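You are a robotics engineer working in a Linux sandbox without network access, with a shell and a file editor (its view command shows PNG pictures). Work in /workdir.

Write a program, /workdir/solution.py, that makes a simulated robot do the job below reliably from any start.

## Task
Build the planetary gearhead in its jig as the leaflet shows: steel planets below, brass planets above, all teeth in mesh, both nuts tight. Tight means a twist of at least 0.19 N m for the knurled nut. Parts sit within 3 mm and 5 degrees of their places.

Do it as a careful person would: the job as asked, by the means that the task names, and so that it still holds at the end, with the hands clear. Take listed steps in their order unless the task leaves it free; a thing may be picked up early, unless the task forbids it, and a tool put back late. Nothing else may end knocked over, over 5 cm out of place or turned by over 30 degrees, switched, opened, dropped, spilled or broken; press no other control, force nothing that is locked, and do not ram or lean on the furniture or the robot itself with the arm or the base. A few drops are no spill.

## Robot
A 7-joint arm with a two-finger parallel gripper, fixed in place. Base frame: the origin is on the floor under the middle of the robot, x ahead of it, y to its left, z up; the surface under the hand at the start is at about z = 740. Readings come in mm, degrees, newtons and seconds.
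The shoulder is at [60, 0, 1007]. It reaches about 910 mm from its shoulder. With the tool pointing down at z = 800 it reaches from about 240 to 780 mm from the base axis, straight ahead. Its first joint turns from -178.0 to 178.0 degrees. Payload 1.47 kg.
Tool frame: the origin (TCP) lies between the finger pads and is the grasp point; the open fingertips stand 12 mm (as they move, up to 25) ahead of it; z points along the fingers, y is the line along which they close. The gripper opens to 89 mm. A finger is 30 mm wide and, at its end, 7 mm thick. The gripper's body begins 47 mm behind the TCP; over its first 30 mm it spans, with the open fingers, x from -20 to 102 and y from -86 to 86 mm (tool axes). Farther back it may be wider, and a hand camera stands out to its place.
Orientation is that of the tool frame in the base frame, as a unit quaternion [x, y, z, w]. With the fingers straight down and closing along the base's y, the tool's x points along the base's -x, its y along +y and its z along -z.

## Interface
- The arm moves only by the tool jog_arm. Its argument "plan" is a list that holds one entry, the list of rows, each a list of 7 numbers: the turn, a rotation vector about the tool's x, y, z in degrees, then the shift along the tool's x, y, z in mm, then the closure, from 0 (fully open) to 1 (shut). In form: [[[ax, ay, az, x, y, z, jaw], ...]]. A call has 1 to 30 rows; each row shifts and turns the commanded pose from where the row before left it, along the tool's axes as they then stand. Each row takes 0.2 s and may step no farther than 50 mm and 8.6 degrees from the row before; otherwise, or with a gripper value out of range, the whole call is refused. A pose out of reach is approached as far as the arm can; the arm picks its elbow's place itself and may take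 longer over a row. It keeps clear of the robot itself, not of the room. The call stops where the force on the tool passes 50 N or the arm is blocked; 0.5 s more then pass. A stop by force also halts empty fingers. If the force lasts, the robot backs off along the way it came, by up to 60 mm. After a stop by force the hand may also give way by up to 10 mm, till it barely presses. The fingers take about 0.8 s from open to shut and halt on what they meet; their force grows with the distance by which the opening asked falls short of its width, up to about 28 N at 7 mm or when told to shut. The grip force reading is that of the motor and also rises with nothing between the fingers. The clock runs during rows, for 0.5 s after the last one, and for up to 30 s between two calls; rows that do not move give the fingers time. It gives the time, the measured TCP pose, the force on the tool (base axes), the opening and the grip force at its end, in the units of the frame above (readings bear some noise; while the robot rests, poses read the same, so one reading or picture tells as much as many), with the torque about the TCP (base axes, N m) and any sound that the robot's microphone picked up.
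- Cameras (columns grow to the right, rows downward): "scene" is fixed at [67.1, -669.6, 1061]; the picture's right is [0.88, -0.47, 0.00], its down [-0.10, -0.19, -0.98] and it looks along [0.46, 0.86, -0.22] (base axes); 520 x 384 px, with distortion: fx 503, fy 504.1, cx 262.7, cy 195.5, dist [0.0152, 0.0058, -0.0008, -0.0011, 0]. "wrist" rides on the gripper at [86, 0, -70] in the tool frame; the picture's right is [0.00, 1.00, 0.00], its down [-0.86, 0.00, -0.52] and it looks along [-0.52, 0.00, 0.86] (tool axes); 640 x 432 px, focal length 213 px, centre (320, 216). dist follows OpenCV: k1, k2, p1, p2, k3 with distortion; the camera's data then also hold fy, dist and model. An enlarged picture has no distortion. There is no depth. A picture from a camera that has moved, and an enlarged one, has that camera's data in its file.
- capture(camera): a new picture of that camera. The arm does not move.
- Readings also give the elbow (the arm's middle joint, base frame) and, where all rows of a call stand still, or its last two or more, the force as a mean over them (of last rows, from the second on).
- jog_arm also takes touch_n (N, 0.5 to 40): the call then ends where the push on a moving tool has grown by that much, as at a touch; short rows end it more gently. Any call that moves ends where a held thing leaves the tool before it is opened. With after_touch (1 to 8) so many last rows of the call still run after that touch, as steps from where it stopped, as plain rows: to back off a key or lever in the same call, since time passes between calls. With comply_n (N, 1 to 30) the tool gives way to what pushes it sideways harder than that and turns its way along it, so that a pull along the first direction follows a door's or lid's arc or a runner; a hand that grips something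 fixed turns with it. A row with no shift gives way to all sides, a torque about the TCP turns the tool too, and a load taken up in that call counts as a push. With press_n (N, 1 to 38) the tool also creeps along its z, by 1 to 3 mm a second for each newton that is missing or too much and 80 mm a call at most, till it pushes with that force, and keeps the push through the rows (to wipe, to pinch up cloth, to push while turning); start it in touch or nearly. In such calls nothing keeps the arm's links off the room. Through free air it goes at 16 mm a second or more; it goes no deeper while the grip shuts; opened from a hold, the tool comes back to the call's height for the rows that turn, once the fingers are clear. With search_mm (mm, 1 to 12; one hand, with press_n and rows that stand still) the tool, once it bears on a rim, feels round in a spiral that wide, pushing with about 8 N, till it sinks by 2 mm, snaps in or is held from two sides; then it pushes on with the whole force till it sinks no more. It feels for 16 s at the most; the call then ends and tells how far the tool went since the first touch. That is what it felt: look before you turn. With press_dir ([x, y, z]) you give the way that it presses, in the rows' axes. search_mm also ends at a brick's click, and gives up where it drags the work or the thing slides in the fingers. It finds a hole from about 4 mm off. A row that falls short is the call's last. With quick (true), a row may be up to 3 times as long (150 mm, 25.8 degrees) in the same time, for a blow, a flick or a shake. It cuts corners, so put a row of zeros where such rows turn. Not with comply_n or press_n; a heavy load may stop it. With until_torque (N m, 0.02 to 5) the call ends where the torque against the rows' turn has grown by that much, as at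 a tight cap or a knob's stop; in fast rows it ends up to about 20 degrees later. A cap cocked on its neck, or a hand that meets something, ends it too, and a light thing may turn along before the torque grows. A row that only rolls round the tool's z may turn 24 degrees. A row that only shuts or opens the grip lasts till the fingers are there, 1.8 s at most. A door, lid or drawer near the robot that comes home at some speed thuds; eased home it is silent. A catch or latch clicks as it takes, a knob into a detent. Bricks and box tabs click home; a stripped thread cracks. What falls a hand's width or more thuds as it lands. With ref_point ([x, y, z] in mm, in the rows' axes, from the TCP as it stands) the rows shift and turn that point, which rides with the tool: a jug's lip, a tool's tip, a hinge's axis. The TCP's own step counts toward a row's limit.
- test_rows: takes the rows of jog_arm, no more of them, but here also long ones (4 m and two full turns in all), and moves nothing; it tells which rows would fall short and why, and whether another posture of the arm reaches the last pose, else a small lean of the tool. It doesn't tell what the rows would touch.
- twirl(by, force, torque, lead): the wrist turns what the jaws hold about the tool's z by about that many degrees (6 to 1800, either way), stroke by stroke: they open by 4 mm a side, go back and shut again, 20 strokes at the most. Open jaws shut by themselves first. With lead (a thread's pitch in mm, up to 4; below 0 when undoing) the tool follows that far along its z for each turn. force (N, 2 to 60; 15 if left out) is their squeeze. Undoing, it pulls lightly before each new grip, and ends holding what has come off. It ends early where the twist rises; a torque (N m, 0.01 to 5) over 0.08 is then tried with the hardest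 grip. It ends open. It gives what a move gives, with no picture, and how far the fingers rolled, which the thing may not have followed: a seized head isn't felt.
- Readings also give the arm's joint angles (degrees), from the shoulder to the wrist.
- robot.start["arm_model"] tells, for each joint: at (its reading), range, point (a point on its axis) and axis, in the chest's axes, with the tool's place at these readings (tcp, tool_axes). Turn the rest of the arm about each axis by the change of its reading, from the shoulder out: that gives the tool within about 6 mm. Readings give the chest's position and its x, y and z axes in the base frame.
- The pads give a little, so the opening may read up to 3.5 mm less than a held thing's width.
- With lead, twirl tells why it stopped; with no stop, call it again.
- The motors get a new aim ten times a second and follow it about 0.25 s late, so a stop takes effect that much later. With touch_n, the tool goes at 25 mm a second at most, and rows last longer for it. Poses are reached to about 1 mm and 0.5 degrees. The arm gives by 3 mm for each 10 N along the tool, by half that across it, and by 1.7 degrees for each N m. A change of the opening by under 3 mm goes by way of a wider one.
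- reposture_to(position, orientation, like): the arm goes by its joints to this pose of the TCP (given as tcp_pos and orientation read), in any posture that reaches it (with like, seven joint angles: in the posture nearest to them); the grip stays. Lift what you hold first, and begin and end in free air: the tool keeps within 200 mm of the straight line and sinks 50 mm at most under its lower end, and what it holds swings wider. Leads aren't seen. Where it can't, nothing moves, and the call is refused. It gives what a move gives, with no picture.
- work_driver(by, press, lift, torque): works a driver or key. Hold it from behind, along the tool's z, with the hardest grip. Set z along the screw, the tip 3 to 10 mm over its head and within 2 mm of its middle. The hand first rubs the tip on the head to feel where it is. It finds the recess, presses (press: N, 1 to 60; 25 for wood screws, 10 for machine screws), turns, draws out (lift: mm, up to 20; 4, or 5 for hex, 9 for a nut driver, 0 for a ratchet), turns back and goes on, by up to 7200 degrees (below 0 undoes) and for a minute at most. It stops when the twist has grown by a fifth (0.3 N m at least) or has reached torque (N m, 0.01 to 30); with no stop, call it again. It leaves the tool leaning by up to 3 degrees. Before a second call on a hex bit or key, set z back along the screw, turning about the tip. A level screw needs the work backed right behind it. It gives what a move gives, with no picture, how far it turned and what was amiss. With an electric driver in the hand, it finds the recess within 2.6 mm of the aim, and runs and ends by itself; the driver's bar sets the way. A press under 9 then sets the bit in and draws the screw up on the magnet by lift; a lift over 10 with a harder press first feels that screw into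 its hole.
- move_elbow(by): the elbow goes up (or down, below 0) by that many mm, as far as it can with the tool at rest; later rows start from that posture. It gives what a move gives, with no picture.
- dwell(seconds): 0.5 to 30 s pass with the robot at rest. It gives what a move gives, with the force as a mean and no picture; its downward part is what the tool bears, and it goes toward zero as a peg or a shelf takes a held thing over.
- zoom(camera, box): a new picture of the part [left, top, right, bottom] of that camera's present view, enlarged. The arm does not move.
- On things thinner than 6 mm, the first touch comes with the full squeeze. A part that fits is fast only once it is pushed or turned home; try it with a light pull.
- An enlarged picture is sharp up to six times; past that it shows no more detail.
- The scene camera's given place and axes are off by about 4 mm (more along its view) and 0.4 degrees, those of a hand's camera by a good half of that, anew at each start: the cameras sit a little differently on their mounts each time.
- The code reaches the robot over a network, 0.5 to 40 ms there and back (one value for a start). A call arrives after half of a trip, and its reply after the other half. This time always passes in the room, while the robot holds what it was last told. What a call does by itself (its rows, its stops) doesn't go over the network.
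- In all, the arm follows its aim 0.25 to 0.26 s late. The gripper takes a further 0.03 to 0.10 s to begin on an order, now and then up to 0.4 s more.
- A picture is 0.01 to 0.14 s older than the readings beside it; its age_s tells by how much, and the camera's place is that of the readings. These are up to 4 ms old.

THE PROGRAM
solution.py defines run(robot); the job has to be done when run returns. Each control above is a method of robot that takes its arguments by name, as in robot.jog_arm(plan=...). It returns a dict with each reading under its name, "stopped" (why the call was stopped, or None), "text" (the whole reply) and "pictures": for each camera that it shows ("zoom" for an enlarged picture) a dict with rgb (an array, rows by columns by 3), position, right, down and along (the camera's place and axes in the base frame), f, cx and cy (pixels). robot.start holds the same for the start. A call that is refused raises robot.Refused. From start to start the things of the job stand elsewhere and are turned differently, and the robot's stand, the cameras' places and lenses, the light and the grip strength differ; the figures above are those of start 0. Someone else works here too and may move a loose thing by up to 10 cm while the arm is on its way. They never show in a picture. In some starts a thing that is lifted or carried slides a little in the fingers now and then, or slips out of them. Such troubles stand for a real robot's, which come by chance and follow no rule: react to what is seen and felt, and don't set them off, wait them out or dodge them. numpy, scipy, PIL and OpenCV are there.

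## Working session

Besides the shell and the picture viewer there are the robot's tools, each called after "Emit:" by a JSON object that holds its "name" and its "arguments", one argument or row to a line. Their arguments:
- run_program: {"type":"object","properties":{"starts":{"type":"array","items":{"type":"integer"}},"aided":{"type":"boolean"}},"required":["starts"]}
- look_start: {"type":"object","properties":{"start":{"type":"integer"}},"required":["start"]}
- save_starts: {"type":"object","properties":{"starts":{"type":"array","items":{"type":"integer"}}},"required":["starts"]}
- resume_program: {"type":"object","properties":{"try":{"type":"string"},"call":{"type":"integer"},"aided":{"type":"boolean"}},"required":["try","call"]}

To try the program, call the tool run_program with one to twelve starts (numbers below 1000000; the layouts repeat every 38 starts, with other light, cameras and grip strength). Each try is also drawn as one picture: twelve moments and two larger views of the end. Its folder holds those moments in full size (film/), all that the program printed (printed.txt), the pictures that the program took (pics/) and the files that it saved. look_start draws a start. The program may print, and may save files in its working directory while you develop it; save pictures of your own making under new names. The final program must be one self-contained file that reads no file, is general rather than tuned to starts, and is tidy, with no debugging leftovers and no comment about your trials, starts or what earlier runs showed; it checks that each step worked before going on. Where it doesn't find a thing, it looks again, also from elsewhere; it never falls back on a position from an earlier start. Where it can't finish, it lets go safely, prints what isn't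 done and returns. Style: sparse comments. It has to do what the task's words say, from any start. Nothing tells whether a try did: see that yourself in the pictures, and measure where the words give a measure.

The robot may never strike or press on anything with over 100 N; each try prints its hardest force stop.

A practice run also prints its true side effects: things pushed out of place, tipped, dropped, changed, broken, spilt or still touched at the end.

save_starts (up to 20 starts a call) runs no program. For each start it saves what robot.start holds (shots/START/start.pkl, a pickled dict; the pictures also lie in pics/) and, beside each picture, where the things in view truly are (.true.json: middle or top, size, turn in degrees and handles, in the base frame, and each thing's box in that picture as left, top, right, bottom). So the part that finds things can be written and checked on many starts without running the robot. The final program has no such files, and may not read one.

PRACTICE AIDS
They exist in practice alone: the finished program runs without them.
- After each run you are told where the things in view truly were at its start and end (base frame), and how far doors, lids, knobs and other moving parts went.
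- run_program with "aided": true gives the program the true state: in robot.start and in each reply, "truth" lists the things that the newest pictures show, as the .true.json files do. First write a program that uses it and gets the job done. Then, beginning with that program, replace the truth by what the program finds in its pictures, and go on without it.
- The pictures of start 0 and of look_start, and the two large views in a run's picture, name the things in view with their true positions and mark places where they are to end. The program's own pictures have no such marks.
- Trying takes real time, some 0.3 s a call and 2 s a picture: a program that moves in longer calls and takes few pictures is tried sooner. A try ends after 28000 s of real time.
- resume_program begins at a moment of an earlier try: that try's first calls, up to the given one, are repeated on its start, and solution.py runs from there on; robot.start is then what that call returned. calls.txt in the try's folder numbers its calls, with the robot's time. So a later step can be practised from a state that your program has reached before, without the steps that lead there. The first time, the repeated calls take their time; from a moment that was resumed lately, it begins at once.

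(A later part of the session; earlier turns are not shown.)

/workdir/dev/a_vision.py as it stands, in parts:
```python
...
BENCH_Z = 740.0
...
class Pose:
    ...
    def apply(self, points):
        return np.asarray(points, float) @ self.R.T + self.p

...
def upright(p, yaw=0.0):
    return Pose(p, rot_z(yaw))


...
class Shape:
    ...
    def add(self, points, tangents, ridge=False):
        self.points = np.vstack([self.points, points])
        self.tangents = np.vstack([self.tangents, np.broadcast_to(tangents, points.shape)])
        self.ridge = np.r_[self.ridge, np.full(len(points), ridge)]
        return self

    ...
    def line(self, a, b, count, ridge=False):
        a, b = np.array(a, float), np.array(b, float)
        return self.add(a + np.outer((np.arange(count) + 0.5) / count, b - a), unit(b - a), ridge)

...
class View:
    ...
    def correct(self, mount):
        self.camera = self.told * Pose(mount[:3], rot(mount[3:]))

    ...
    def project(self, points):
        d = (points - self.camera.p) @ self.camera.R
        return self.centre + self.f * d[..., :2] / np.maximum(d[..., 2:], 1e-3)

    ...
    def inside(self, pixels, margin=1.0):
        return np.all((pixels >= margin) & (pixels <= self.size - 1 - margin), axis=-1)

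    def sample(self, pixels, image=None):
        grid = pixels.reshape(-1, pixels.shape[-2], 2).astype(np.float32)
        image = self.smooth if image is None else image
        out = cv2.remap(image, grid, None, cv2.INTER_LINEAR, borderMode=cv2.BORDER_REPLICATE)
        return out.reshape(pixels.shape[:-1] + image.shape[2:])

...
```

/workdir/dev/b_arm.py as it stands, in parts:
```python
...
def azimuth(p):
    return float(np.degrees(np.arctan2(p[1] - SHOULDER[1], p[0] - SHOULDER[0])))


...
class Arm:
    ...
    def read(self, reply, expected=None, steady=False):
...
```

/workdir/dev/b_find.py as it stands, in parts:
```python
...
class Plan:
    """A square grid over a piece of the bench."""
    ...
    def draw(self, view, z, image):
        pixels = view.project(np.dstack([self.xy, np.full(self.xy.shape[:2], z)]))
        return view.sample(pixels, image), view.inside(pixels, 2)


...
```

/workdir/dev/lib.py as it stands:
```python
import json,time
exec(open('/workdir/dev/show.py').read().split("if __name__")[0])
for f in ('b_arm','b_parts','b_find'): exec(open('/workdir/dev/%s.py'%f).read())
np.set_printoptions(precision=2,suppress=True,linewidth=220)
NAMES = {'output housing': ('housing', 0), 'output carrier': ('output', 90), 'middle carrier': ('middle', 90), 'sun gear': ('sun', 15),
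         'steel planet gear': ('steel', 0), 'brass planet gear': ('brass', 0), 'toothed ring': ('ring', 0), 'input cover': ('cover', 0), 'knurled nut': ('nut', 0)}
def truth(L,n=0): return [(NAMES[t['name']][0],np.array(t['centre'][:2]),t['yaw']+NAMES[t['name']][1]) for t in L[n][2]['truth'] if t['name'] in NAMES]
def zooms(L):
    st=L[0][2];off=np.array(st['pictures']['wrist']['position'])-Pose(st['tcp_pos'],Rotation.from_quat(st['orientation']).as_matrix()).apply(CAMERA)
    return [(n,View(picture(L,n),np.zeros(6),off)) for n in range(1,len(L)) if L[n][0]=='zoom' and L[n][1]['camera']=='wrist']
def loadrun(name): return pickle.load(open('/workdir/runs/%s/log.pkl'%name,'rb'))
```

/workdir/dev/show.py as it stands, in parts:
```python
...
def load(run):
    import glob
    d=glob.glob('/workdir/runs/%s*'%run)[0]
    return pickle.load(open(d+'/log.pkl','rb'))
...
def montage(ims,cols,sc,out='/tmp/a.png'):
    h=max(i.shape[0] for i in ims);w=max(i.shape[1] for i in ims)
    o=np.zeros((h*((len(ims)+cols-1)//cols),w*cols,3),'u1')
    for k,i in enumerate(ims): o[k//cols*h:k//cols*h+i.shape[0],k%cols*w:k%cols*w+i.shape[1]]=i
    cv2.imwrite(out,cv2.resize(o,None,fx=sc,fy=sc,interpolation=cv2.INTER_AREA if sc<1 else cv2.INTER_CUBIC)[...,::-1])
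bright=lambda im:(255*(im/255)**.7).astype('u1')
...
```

Emit:
{"name": "run_program", "arguments": {
  "starts": [0],
  "aided": true
}}

```text
start 0: the program ran to its end; ended at 248 s after 184 calls; force stops 0; side effects: pg carrier mid is still touched; picture: runs/013_start0/film.png
truly, at the start (base frame, mm): output housing middle [394.0, 302.0, 788.0], turned -163.0 degrees; output carrier middle [596.0, 5.0, 772.0], turned -130.0 degrees; middle carrier middle [599.0, -119.0, 756.0], turned -18.0 degrees; sun gear middle [396.0, 119.0, 756.0], turned -110.0 degrees; steel planet gear middle [732.0, 148.0, 746.0], turned -15.0 degrees; steel planet gear middle [704.0, 68.0, 746.0], turned 79.0 degrees; steel planet gear middle [703.0, -39.0, 746.0], turned 6.0 degrees; toothed ring middle [629.0, 120.0, 751.0], turned 81.0 degrees; brass planet gear middle [677.0, -177.0, 746.0], turned -111.0 degrees; brass planet gear middle [562.0, -109.0, 746.0], turned 31.0 degrees; brass planet gear middle [704.0, -132.0, 746.0], turned -23.0 degrees; toothed ring middle [387.0, 17.0, 751.0], turned -75.0 degrees; input cover middle [452.0, -150.0, 746.0], turned -49.0 degrees; knurled nut middle [543.0, -207.0, 750.0], turned 134.0 degrees; knurled nut middle [670.0, -84.0, 750.0], turned 48.0 degrees; carrier stand middle [515.0, 245.0, 752.0], turned -90.0 degrees
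truly, at the end (base frame, mm): output housing middle [540.0, 50.0, 813.0], turned -90.0 degrees; output carrier middle [539.0, 50.0, 782.0], turned -166.0 degrees; middle carrier middle [540.0, 48.0, 836.0], turned -160.0 degrees; sun gear middle [396.0, 119.0, 756.0], turned -110.0 degrees; steel planet gear middle [523.0, 54.0, 809.0], turned 0.0 degrees; steel planet gear middle [537.0, 68.0, 809.0], turned -103.0 degrees; toothed ring middle [539.0, 50.0, 805.0], turned 90.0 degrees; brass planet gear middle [677.0, -177.0, 746.0], turned -111.0 degrees; brass planet gear middle [562.0, -109.0, 746.0], turned 31.0 degrees; brass planet gear middle [704.0, -132.0, 746.0], turned -23.0 degrees; toothed ring middle [387.0, 17.0, 751.0], turned -75.0 degrees; input cover middle [452.0, -150.0, 746.0], turned -49.0 degrees; knurled nut middle [543.0, -207.0, 750.0], turned 134.0 degrees; knurled nut middle [670.0, -84.0, 750.0], turned 48.0 degrees; carrier stand middle [515.0, 245.0, 752.0], turned -90.0 degrees; leaflet middle [888.0, 104.0, 873.0], turned -85.0 degrees
allow a turn about the tool's z of", 'the tool went since the first touch', 'stopped in row 2']
[144] (0, 0) 0 p touch [ 0.16  0.12 11.19] -0.04 [-0.5 -0.4 -0.3] 180.8
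[145]     then [ 0.38  0.05 11.09] -0.07 [-0.53 -0.1   4.48] 183.3 None ["joints allow a turn about the tool's z of"]
[149] (-0.6, 0) 0 p touch [-0.11  0.26 11.4 ] -0.05 [-1.   0.6  0.8] 187.0
[150]     then [ 0.34  0.25 11.3 ] -0.05 [-0.68 -0.13  4.31] 189.5 None ["joints allow a turn about the tool's z of"]
[153] (1, 0) 0 p touch [ 1.69 -0.14 11.2 ] -0.05 [ 0.1 -0.1  0.6] 192.6
[154]     then [ 1.94 -0.3  11.09] -0.05 [-0.47 -0.01  4.03] 195.1 None ["joints allow a turn about the tool's z of"]
[157] (0, 1) 0 p touch [ 0.49  0.55 11.2 ] 0.06 [ 1.1 -0.1  0.3] 198.0
[158]     then [ 0.94  0.4  11.09] 0.06 [-0.48 -0.26  4.19] 200.5 None ["joints allow a turn about the tool's z of"]
[161] (0, -1) 0 p touch [ 0.39 -0.84 11.3 ] -0.08 [-0.9 -1.1 -0.1] 203.4
[162]     then [ 0.64 -0.9  11.19] -0.05 [-0.39 -0.59  4.28] 205.9 None ["joints allow a turn about the tool's z of"]
[166] (1, 0) 0 s touch [ 1.49 -0.04 11.2 ] -0.05 [-0.5 -0.4  0.1] 209.6
[167]     then [ 1.54 -3.6  -0.51] -0.08 [-0.58 -0.27  3.6 ] 215.4 stopped in row 2: it sank and bears again, or is held from two sides; the commanded pose is now the measured one ["joints allow a turn about the tool's z of", 'the tool went since the first touch', 'stopped in row 2']
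[170] (0, 1.5) 0 s touch [ 0.54  1.3  11.39] -0.05 [-0.1 -0.3 -0.4] 218.9
[171]     then [ 1.81 -1.47 -0.71] 0.06 [-0.44 -0.26  3.57] 225.1 stopped in row 2: it sank and bears again, or is held from two sides; the commanded pose is now the measured one ["joints allow a turn about the tool's z of", 'the tool went since the first touch', 'stopped in row 2']
[174] (0, 0) 8 p touch [ 0.66  0.2  10.69] 8.11 [-0.3 -0.5  0.5] 228.8
[175]     then [-0.51 -0.68  2.8 ] 8.11 [-0.55 -0.4   1.87] 231.3 None ["joints allow a turn about the tool's z of"]
[178] (0, 0) -8 s touch [ 0.55  0.42 11.3 ] -8.06 [-0.7  0.   0.1] 235.4
[179]     then [-0.45  2.12 -0.51] -7.81 [-0.42 -0.6   3.55] 241.0 stopped in row 2: it sank and bears again, or is held from two sides; the commanded pose is now the measured one ["joints allow a turn about the tool's z of", 'the tool went since the first touch', 'stopped in row 2']
[182] (0, 0) 15 s touch [ 0.17 -0.71 -0.4 ] 14.84 [-0.4 -0.3  0.5] 246.4
[184] hand middle [540.04  48.83 820.56] moved [ 0.06 -0.25  0.01] [ 0.12 -0.09 -0.3 ] yaw -70.33 sup 0.48
real 362 s
```

```bash
cd /workdir; grep -v "before\|gripped\|released\|above" runs/013*/printed.txt | cut -c1-200 | head -60; python3 dev/show.py 013 4 0.7 120-184
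```

```text
[17] jig [539.53  50.39 740.5 ] 90.06 [-0.68  1.08  0.33  0.04 -0.12 -0.05] 28 0.12
[17] plan housing 0.08 180 0 -180
[24] hand housing [393.68 302.47 755.66] moved [ 0.49  0.3  -0.04] [ 0.15 -0.29 -0.12] yaw -163.22 sup 0.45
[26] hand housing [538.82  49.86 789.  ] moved [ 0.51  0.8  -0.16] [ 0.5  -0.02  0.55] yaw -89.61 sup 0.46
[30] insert housing stopped in row 9: the force on part at [ 0.29 -0.25 -0.2 ] -0.07 [ 0.3  0.4 -1.2] over base 25.8
[35] placed housing [539.8   49.94 766.66] moved [-0.02 -0.2   0.36] [ 0.   -0.   -0.55] yaw -90.57 sup 0.61
[35] plan output 0.23 30 0 0
[42] hand output [594.45   5.3  755.68] moved [-0.01 -0.02  0.08] [ 0.2   0.26 -0.08] yaw -39.75 sup 0.49
[44] hand output [539.59  48.39 800.25] moved [-0.14 -0.25  0.08] [-0.23  0.09 -0.07] yaw -66.55 sup 0.49
[48] insert output stopped in row 5: the force on part at [-0.26  0.08 40.1 ] 0.02 [-0.6  0.1 -0.9] over base -2.9
[53] placed output [537.98  51.88 788.22] moved [-1.52  1.89 -3.53] [-0.   -0.   -0.92] yaw -67.47 sup 0.2
[53] plan steel 0.33 285 3 -90
[60] hand steel [703.41  68.07 755.18] moved [-1.08  0.1  -0.01] [-0.07  0.07 -0.06] yaw 79.0 sup 0.53
[62] hand steel [549.66  66.5  854.99] moved [ 0.3   0.62 -0.01] [ 0.15 -0.36 -0.07] yaw 133.19 sup 0.82
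[66] insert steel  part at [-0.14  0.1  -4.11] -0.05 [ 0.1 -0.1 -0.4] over base 41.61
[71] placed steel [546.58  65.97 836.26] moved [-1.63  0.58 -0.  ] [-0.   -0.   -5.33] yaw 127.86 sup 0.1
[72] carrier output [537.87  52.9  788.22] moved [-0.1   1.02 -0.  ] [-0.   -0.   -0.31] yaw -67.79 sup 0.2
[72] planet off [-1.74 -0.28 -4.11] -6.01 theta 22.78
[72] plan steel 0.14 345 -3 -300
[80] hand steel [703.24 -37.91 756.58] moved [ 0.6  -0.38 -0.01] [ 0.37 -0.23  0.12] yaw 6.63 sup 0.63
[82] hand steel [543.89  39.2  856.38] moved [-0.37  0.11 -0.01] [ 0.39  0.32 -0.25] yaw -76.04 sup 0.79
[84] insert steel  part at [-0.39  0.36 -4.55] 0.01 [0.2 0.  0.1] over base 41.21
[89] placed steel [544.72  37.43 835.87] moved [ 0.73 -0.35 -0.  ] [ 0.   -0.    3.68] yaw -72.45 sup 0.09
[90] carrier output [538.68  52.04 788.22] moved [ 0.81 -0.86 -0.  ] [ 0.   -0.    0.33] yaw -67.46 sup 0.17
[90] planet off [-0.56  0.83 -4.55] 4.35 theta 23.11
[90] plan steel 0.14 15 6 120
[99] hand steel [731.57 148.84 755.89] moved [-0.19  0.38 -0.01] [0.25 0.55 0.05] yaw -14.46 sup 0.58
[101] hand steel [521.93  55.89 856.73] moved [ 0.02 -0.15 -0.01] [0.22 0.18 0.05] yaw -16.82 sup 0.54
[103] insert steel  part at [-0.22 -0.82 -4.79] -0.02 [0.3 0.9 0.2] over base 41.02
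[108] placed steel [523.6   52.91 835.68] moved [ 1.65 -0.56 -0.  ] [ 0.   -0.   -0.54] yaw -17.35 sup 0.21
[109] carrier output [539.74  52.   788.22] moved [ 1.06 -0.04 -0.  ] [-0.   -0.    0.81] yaw -66.65 sup 0.2
[109] planet off [ 0.4  -1.11 -4.79] 1.07 theta 23.92
[109] plan ring 1.14 -24 0 180
[117] hand ring [628.58 120.79 755.3 ] moved [ 0.68  0.43 -0.09] [ 0.3  -0.    0.04] yaw 80.65 sup 0.73
[119] hand ring [539.55  50.4  864.79] moved [-0.3   0.08 -0.1 ] [-0.09 -0.17  0.12] yaw 89.75 sup 0.72
[121] insert ring stopped in row 26: the force o part at [ 0.09 -0.27 -0.27] 0.22 [-0.4 -0.6 -2.2] over base -0.27
[126] placed ring [540.34  50.08 794.01] moved [ 0.37  0.37 -0.38] [ 0.    0.   -0.08] yaw 89.57 sup 0.62
[126] plan middle 2.39 300 0 0
[133] hand middle [ 597.88 -118.59  755.53] moved [0.08 0.14 0.14] [-1.18 -0.34 -0.45] yaw 71.59 sup 0.59
[135] hand middle [540.52  49.8  821.04] moved [-0.28  0.88  0.1 ] [ 0.49 -0.46 -0.  ] yaw -84.8 sup 0.5
[140] (0, 0) 0 s touch [ 0.34 -0.25 11.39] -0.08 [ 0.3 -0.2 -0.4] 171.9
[141]     then [ 0.26 -2.82 -0.51] -0.08 [-0.63 -0.28  3.51] 177.6 stopped in row 2: it sank and bears again, or is held from two sides; the commanded pose is now the measured one ["joints allow a tur
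[144] (0, 0) 0 p touch [ 0.16  0.12 11.19] -0.04 [-0.5 -0.4 -0.3] 180.8
[145]     then [ 0.38  0.05 11.09] -0.07 [-0.53 -0.1   4.48] 183.3 None ["joints allow a turn about the tool's z of"]
[149] (-0.6, 0) 0 p touch [-0.11  0.26 11.4 ] -0.05 [-1.   0.6  0.8] 187.0
[150]     then [ 0.34  0.25 11.3 ] -0.05 [-0.68 -0.13  4.31] 189.5 None ["joints allow a turn about the tool's z of"]
[153] (1, 0) 0 p touch [ 1.69 -0.14 11.2 ] -0.05 [ 0.1 -0.1  0.6] 192.6
[154]     then [ 1.94 -0.3  11.09] -0.05 [-0.47 -0.01  4.03] 195.1 None ["joints allow a turn about the tool's z of"]
[157] (0, 1) 0 p touch [ 0.49  0.55 11.2 ] 0.06 [ 1.1 -0.1  0.3] 198.0
[158]     then [ 0.94  0.4  11.09] 0.06 [-0.48 -0.26  4.19] 200.5 None ["joints allow a turn about the tool's z of"]
[161] (0, -1) 0 p touch [ 0.39 -0.84 11.3 ] -0.08 [-0.9 -1.1 -0.1] 203.4
[162]     then [ 0.64 -0.9  11.19] -0.05 [-0.39 -0.59  4.28] 205.9 None ["joints allow a turn about the tool's z of"]
[166] (1, 0) 0 s touch [ 1.49 -0.04 11.2 ] -0.05 [-0.5 -0.4  0.1] 209.6
[167]     then [ 1.54 -3.6  -0.51] -0.08 [-0.58 -0.27  3.6 ] 215.4 stopped in row 2: it sank and bears again, or is held from two sides; the commanded pose is now the measured one ["joints allow a tur
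[170] (0, 1.5) 0 s touch [ 0.54  1.3  11.39] -0.05 [-0.1 -0.3 -0.4] 218.9
[171]     then [ 1.81 -1.47 -0.71] 0.06 [-0.44 -0.26  3.57] 225.1 stopped in row 2: it sank and bears again, or is held from two sides; the commanded pose is now the measured one ["joints allow a turn
[174] (0, 0) 8 p touch [ 0.66  0.2  10.69] 8.11 [-0.3 -0.5  0.5] 228.8
[175]     then [-0.51 -0.68  2.8 ] 8.11 [-0.55 -0.4   1.87] 231.3 None ["joints allow a turn about the tool's z of"]
[178] (0, 0) -8 s touch [ 0.55  0.42 11.3 ] -8.06 [-0.7  0.   0.1] 235.4
[179]     then [-0.45  2.12 -0.51] -7.81 [-0.42 -0.6   3.55] 241.0 stopped in row 2: it sank and bears again, or is held from two sides; the commanded pose is now the measured one ["joints allow a tur
6
```

View /tmp/a.png

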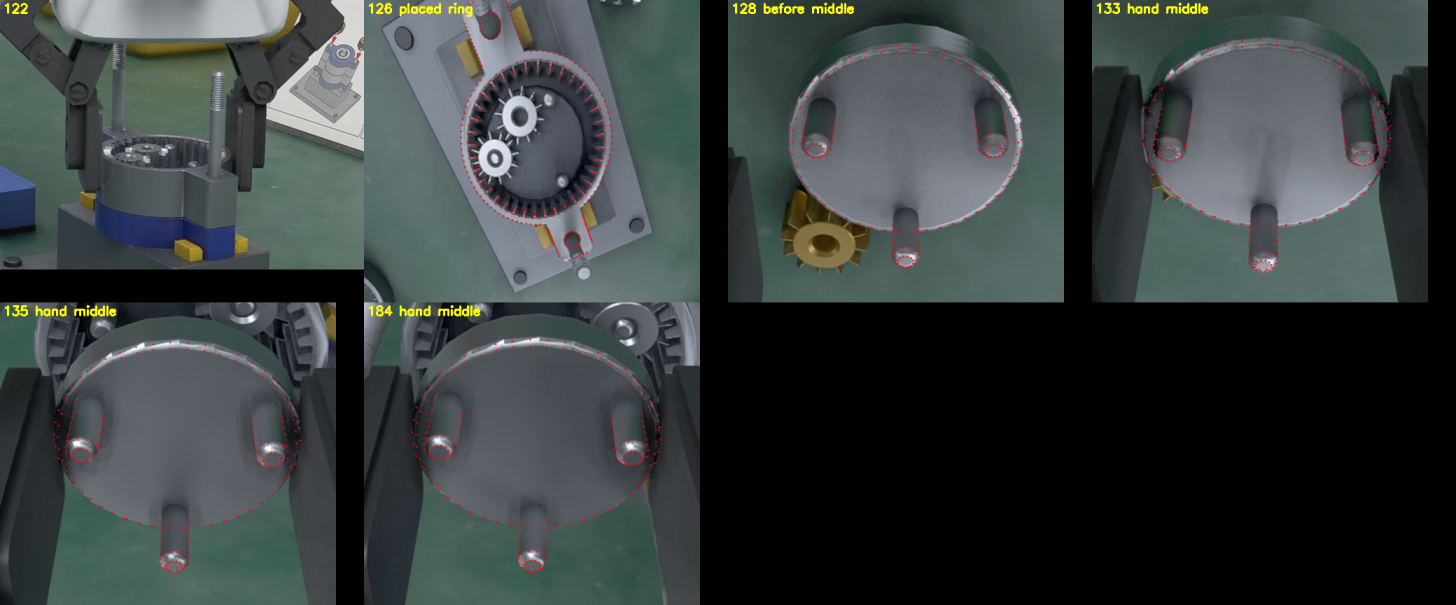

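```bash
cd /workdir
ls shots shots/0 shots/0/pics; cat > /tmp/f.py <<'E'
exec(open('/workdir/dev/lib.py').read())
import glob
far={}
for s in range(20):
    T=json.load(open(glob.glob('/workdir/shots/%d/**/*wrist*.true.json'%s,recursive=True)[0]))
    T2=json.load(open(glob.glob('/workdir/shots/%d/**/*scene*.true.json'%s,recursive=True)[0]))
    if s==0: print(str(T)[:500])
    things=T['things'] if isinstance(T,dict) else T
    things2=T2['things'] if isinstance(T2,dict) else T2
    if len(things2)>len(things): things=things2
    out=[]
    for t in things:
        c=t.get('centre') or t.get('middle')
        r=np.hypot(c[0]-60,c[1])
        if t['name'] in NAMES:
            if r>700: out.append('%s %d az%d'%(NAMES[t['name']][0],r,azimuth(c)))
        else: out.append('[%s %d %d y%d]'%(t['name'][:7],c[0],c[1],t['yaw']))
    print(s,len(things),'; '.join(out))
E
python3 /tmp/f.py
```

```text
shots:
0
1
10
11
12
13
14
15
16
17
18
19
2
3
4
5
6
7
8
9

shots/0:
pics
start.pkl

shots/0/pics:
000_scene.json
000_scene.png
000_scene.true.json
000_wrist.json
000_wrist.png
000_wrist.true.json
{'time_s': 0.0, 'things': [{'name': 'output housing', 'centre': [394.0, 302.0, 788.0], 'size': [96.0, 60.0, 95.0], 'yaw': -163.0, 'tilt': 0, 'foot_top_z': [740.0, 835.0], 'box': [365, 114, 403, 187]}, {'name': 'output carrier', 'centre': [596.0, 5.0, 772.0], 'size': [43.0, 43.0, 64.0], 'yaw': -130.0, 'tilt': 0, 'foot_top_z': [740.0, 804.0], 'box': [215, 236, 238, 258]}, {'name': 'middle carrier', 'centre': [599.0, -119.0, 756.0], 'size': [43.0, 43.0, 32.0], 'yaw': -18.0, 'tilt': 0, 'foot_top_z':
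0 16 [carrier 515 245 y-90]
1 16 [carrier 515 145 y-90]
2 16 sun 701 az29; ring 700 az-19; [carrier 515 245 y-90]
3 15 middle 708 az42; sun 717 az32; cover 709 az21
4 15 middle 705 az32; cover 720 az21
5 16 ring 758 az-24; [carrier 515 145 y-90]
6 15 housing 707 az22; steel 800 az-1; brass 732 az-17; nut 737 az13
7 15 output 721 az35; nut 725 az-2
8 16 cover 720 az25; nut 729 az-14; [carrier 438 254 y-114]
9 16 housing 769 az23; steel 721 az3; nut 712 az-25; [carrier 565 195 y-90]
10 15 housing 765 az29; steel 741 az-19; steel 715 az-4; nut 728 az-15
11 16 ring 743 az-26; [carrier 515 95 y-90]
12 16 [carrier 515 245 y-90]
13 15 housing 735 az23
14 16 [carrier 515 195 y-90]
15 16 [carrier 515 245 y-90]
16 16 output 704 az29; middle 718 az19; nut 702 az-29; [carrier 632 283 y-80]
17 15 
18 15 output 744 az28
19 16 sun 767 az8; cover 714 az0; nut 732 az-7; [carrier 621 92 y-96]
```

```bash
cd /workdir; cat > /tmp/g.py <<'E'
exec(open('/workdir/dev/lib.py').read())
ims=[]
for s in (3,6,8,9,10,11):
    L,F=loadrun('012_start%d'%s)
    plan=Plan((150,-700),(1050,700),2.0)
    best=np.full(plan.xy.shape[:2],1e9);im=np.zeros(plan.xy.shape[:2]+(3,),'u1')
    for n,v in zooms(L):
        rgb,seen=plan.draw(v,BENCH_Z,v.rgb)
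        d=np.linalg.norm(plan.xy-v.camera.p[:2],axis=-1)
        m=seen&(d<best);im[m]=rgb[m];best[m]=d[m]
    ims.append(np.ascontiguousarray(bright(im).transpose(1,0,2)[::-1,::-1]))
montage(ims,2,1)
E
python3 /tmp/g.py
```

```text
(no output)
```

View /tmp/a.png

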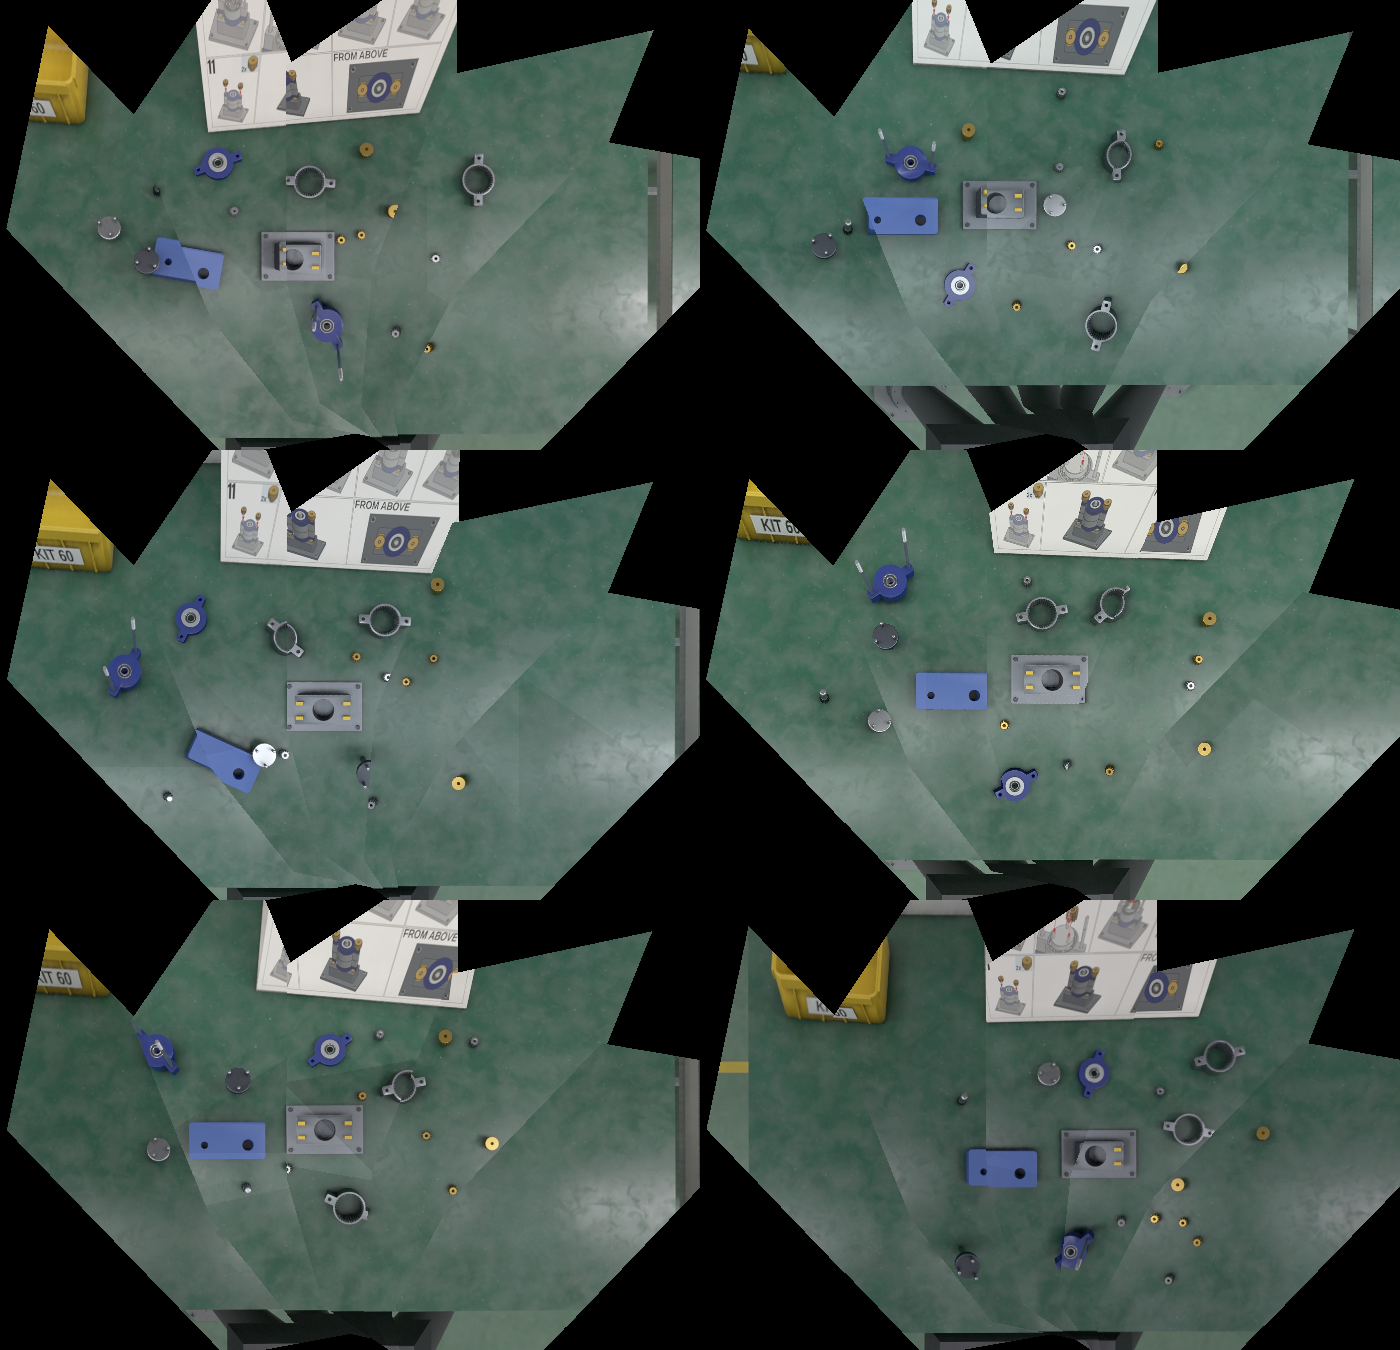

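```bash
cd /workdir; cat > /tmp/g.py <<'E'
exec(open('/workdir/dev/lib.py').read())
ims=[]
def rect(v,pose,z,w,h,st=0.25):
    x,y=np.meshgrid(np.arange(-w,w,st),np.arange(-h,h,st))
    P=pose.apply(np.dstack([x,y,np.full(x.shape,z)]))
    im=bright(v.sample(v.project(P),v.rgb))
    for k in range(-w//10*10,w,10): cv2.line(im,(int((k+w)/st),0),(int((k+w)/st),12 if k else 30),(255,255,0))
    for k in range(-h//10*10,h,10): cv2.line(im,(0,int((k+h)/st)),(12 if k else 30,int((k+h)/st)),(255,255,0))
    return im
L,F=loadrun('012_start9')
t=[t for t in L[0][2]['truth'] if 'stand' in t['name']][0];print(t)
pose=upright([*t['centre'][:2],740],t['yaw'])
vs=sorted([v for n,v in zooms(L) if v.inside(v.project(pose.p),80)],key=lambda v:np.linalg.norm(v.camera.p-pose.p))
ims+= [rect(v,pose,24,80,60) for v in vs[:2]]
L,F=loadrun('013_start0')
jig=upright([539.53,50.39,740.5],90.06)
Z=zooms(L)
for i in (0,2):
    v=Z[i][1];v.correct(np.array([-0.68,1.08,0.33,0.04,-0.12,-0.05]));ims.append(rect(v,jig,40 if i==0 else 10,80,60))
montage(ims,2,1)
E
python3 /tmp/g.py
```

```text
{'name': 'carrier stand', 'centre': [565.0, 195.0, 752.0], 'size': [140.0, 68.0, 24.0], 'yaw': -90.0, 'tilt': 0, 'foot_top_z': [740.0, 764.0]}
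```

View /tmp/a.png

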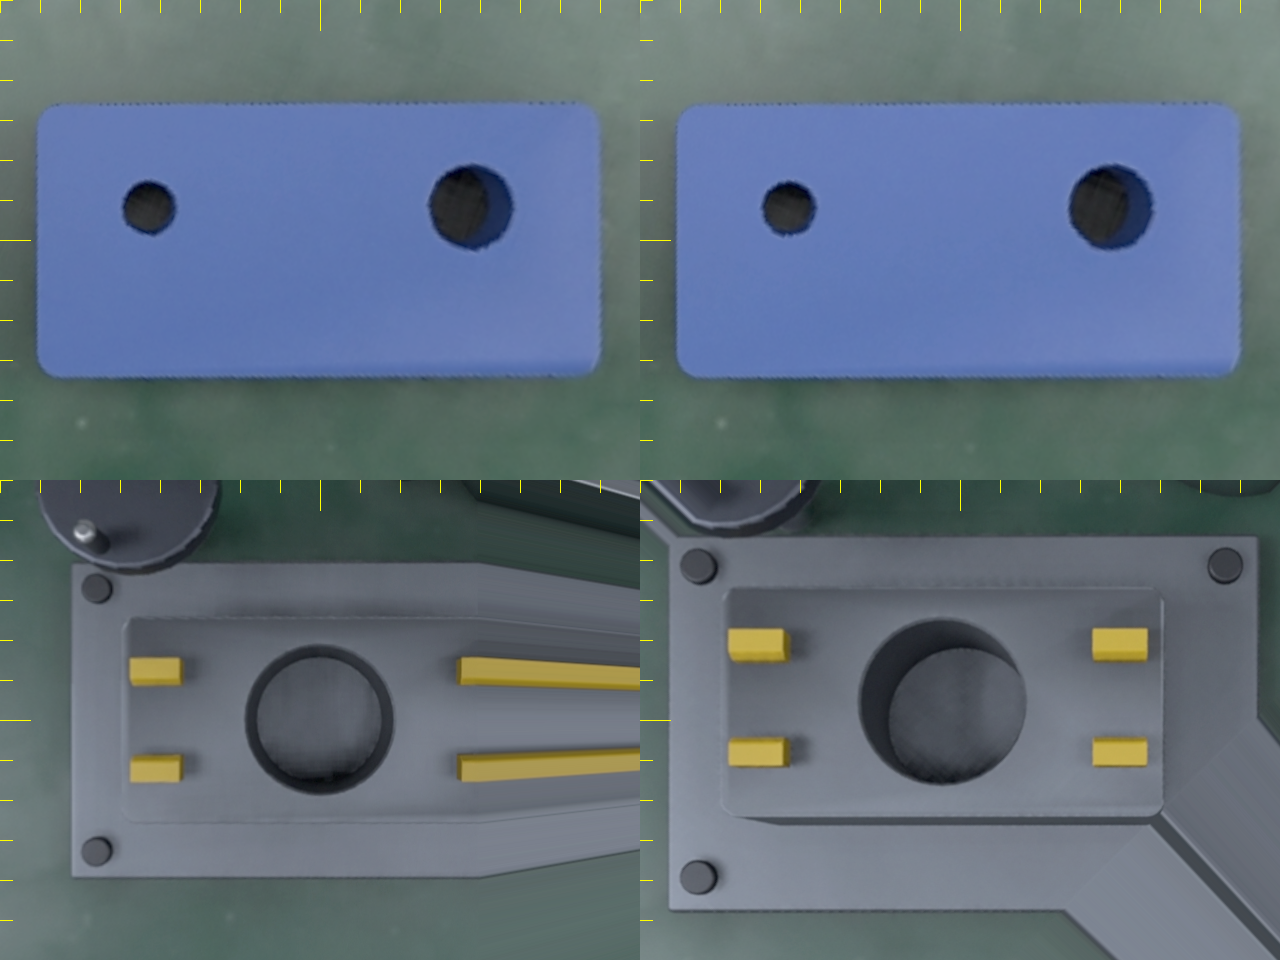

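```bash
cd /workdir; ls -l --time-style=full-iso runs/012_start*/log.pkl | awk '{print $7,$9}'; grep real runs/012*/printed.txt | head -3; python3 - <<'E'
exec(open('/workdir/dev/lib.py').read())
for s in (3,8):
    L,F=loadrun('012_start%d'%s)
    for t in L[0][2]['truth']:
        if 'carrier' in t['name']: print(s,t)
for s in range(12):
    L,F=loadrun('012_start%d'%s)
    a=L[0][2]['truth'];
    last=[l[2]['truth'] for l in L[1:] if not isinstance(l[2],str) and l[2].get('truth')]
    moved=set()
    for T in last:
        for t in T:
            d=min([np.linalg.norm(np.array(t['centre'])-u['centre']) for u in a if u['name']==t['name']] or [-1])
            if d>2: moved.add((t['name'],round(d)))
    print(s,len(a),moved)
E
```

```text
16:50:04.127677856 runs/012_start0/log.pkl
16:49:14.471676145 runs/012_start1/log.pkl
16:50:05.323677898 runs/012_start10/log.pkl
16:50:02.367677796 runs/012_start11/log.pkl
16:50:07.579677975 runs/012_start2/log.pkl
16:49:43.395677142 runs/012_start3/log.pkl
16:49:38.739676981 runs/012_start4/log.pkl
16:49:42.499677111 runs/012_start5/log.pkl
16:49:40.871677055 runs/012_start6/log.pkl
16:49:15.387676177 runs/012_start7/log.pkl
16:49:14.503676146 runs/012_start8/log.pkl
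16:49:17.775676259 runs/012_start9/log.pkl
runs/012_start0/printed.txt:real 19 s
runs/012_start1/printed.txt:real 20 s
runs/012_start10/printed.txt:real 20 s
3 {'name': 'output carrier', 'centre': [513.0, 404.0, 772.0], 'size': [43.0, 43.0, 64.0], 'yaw': -102.0, 'tilt': 0, 'foot_top_z': [740.0, 804.0]}
3 {'name': 'middle carrier', 'centre': [586.0, 474.0, 756.0], 'size': [43.0, 43.0, 32.0], 'yaw': -136.0, 'tilt': 0, 'foot_top_z': [740.0, 772.0]}
8 {'name': 'output carrier', 'centre': [436.0, -27.0, 772.0], 'size': [43.0, 43.0, 64.0], 'yaw': 51.0, 'tilt': 0, 'foot_top_z': [740.0, 804.0]}
8 {'name': 'middle carrier', 'centre': [452.0, 178.0, 767.0], 'size': [43.0, 43.0, 32.0], 'yaw': -149.0, 'tilt': 4, 'foot_top_z': [748.0, 785.0]}
8 {'name': 'carrier stand', 'centre': [438.0, 254.0, 752.0], 'size': [140.0, 68.0, 24.0], 'yaw': -114.0, 'tilt': 0, 'foot_top_z': [740.0, 764.0]}
0 16 set()
1 16 set()
2 16 set()
3 15 set()
4 15 set()
5 16 set()
6 15 set()
7 15 set()
8 16 set()
9 16 set()
10 15 set()
11 16 set()
```

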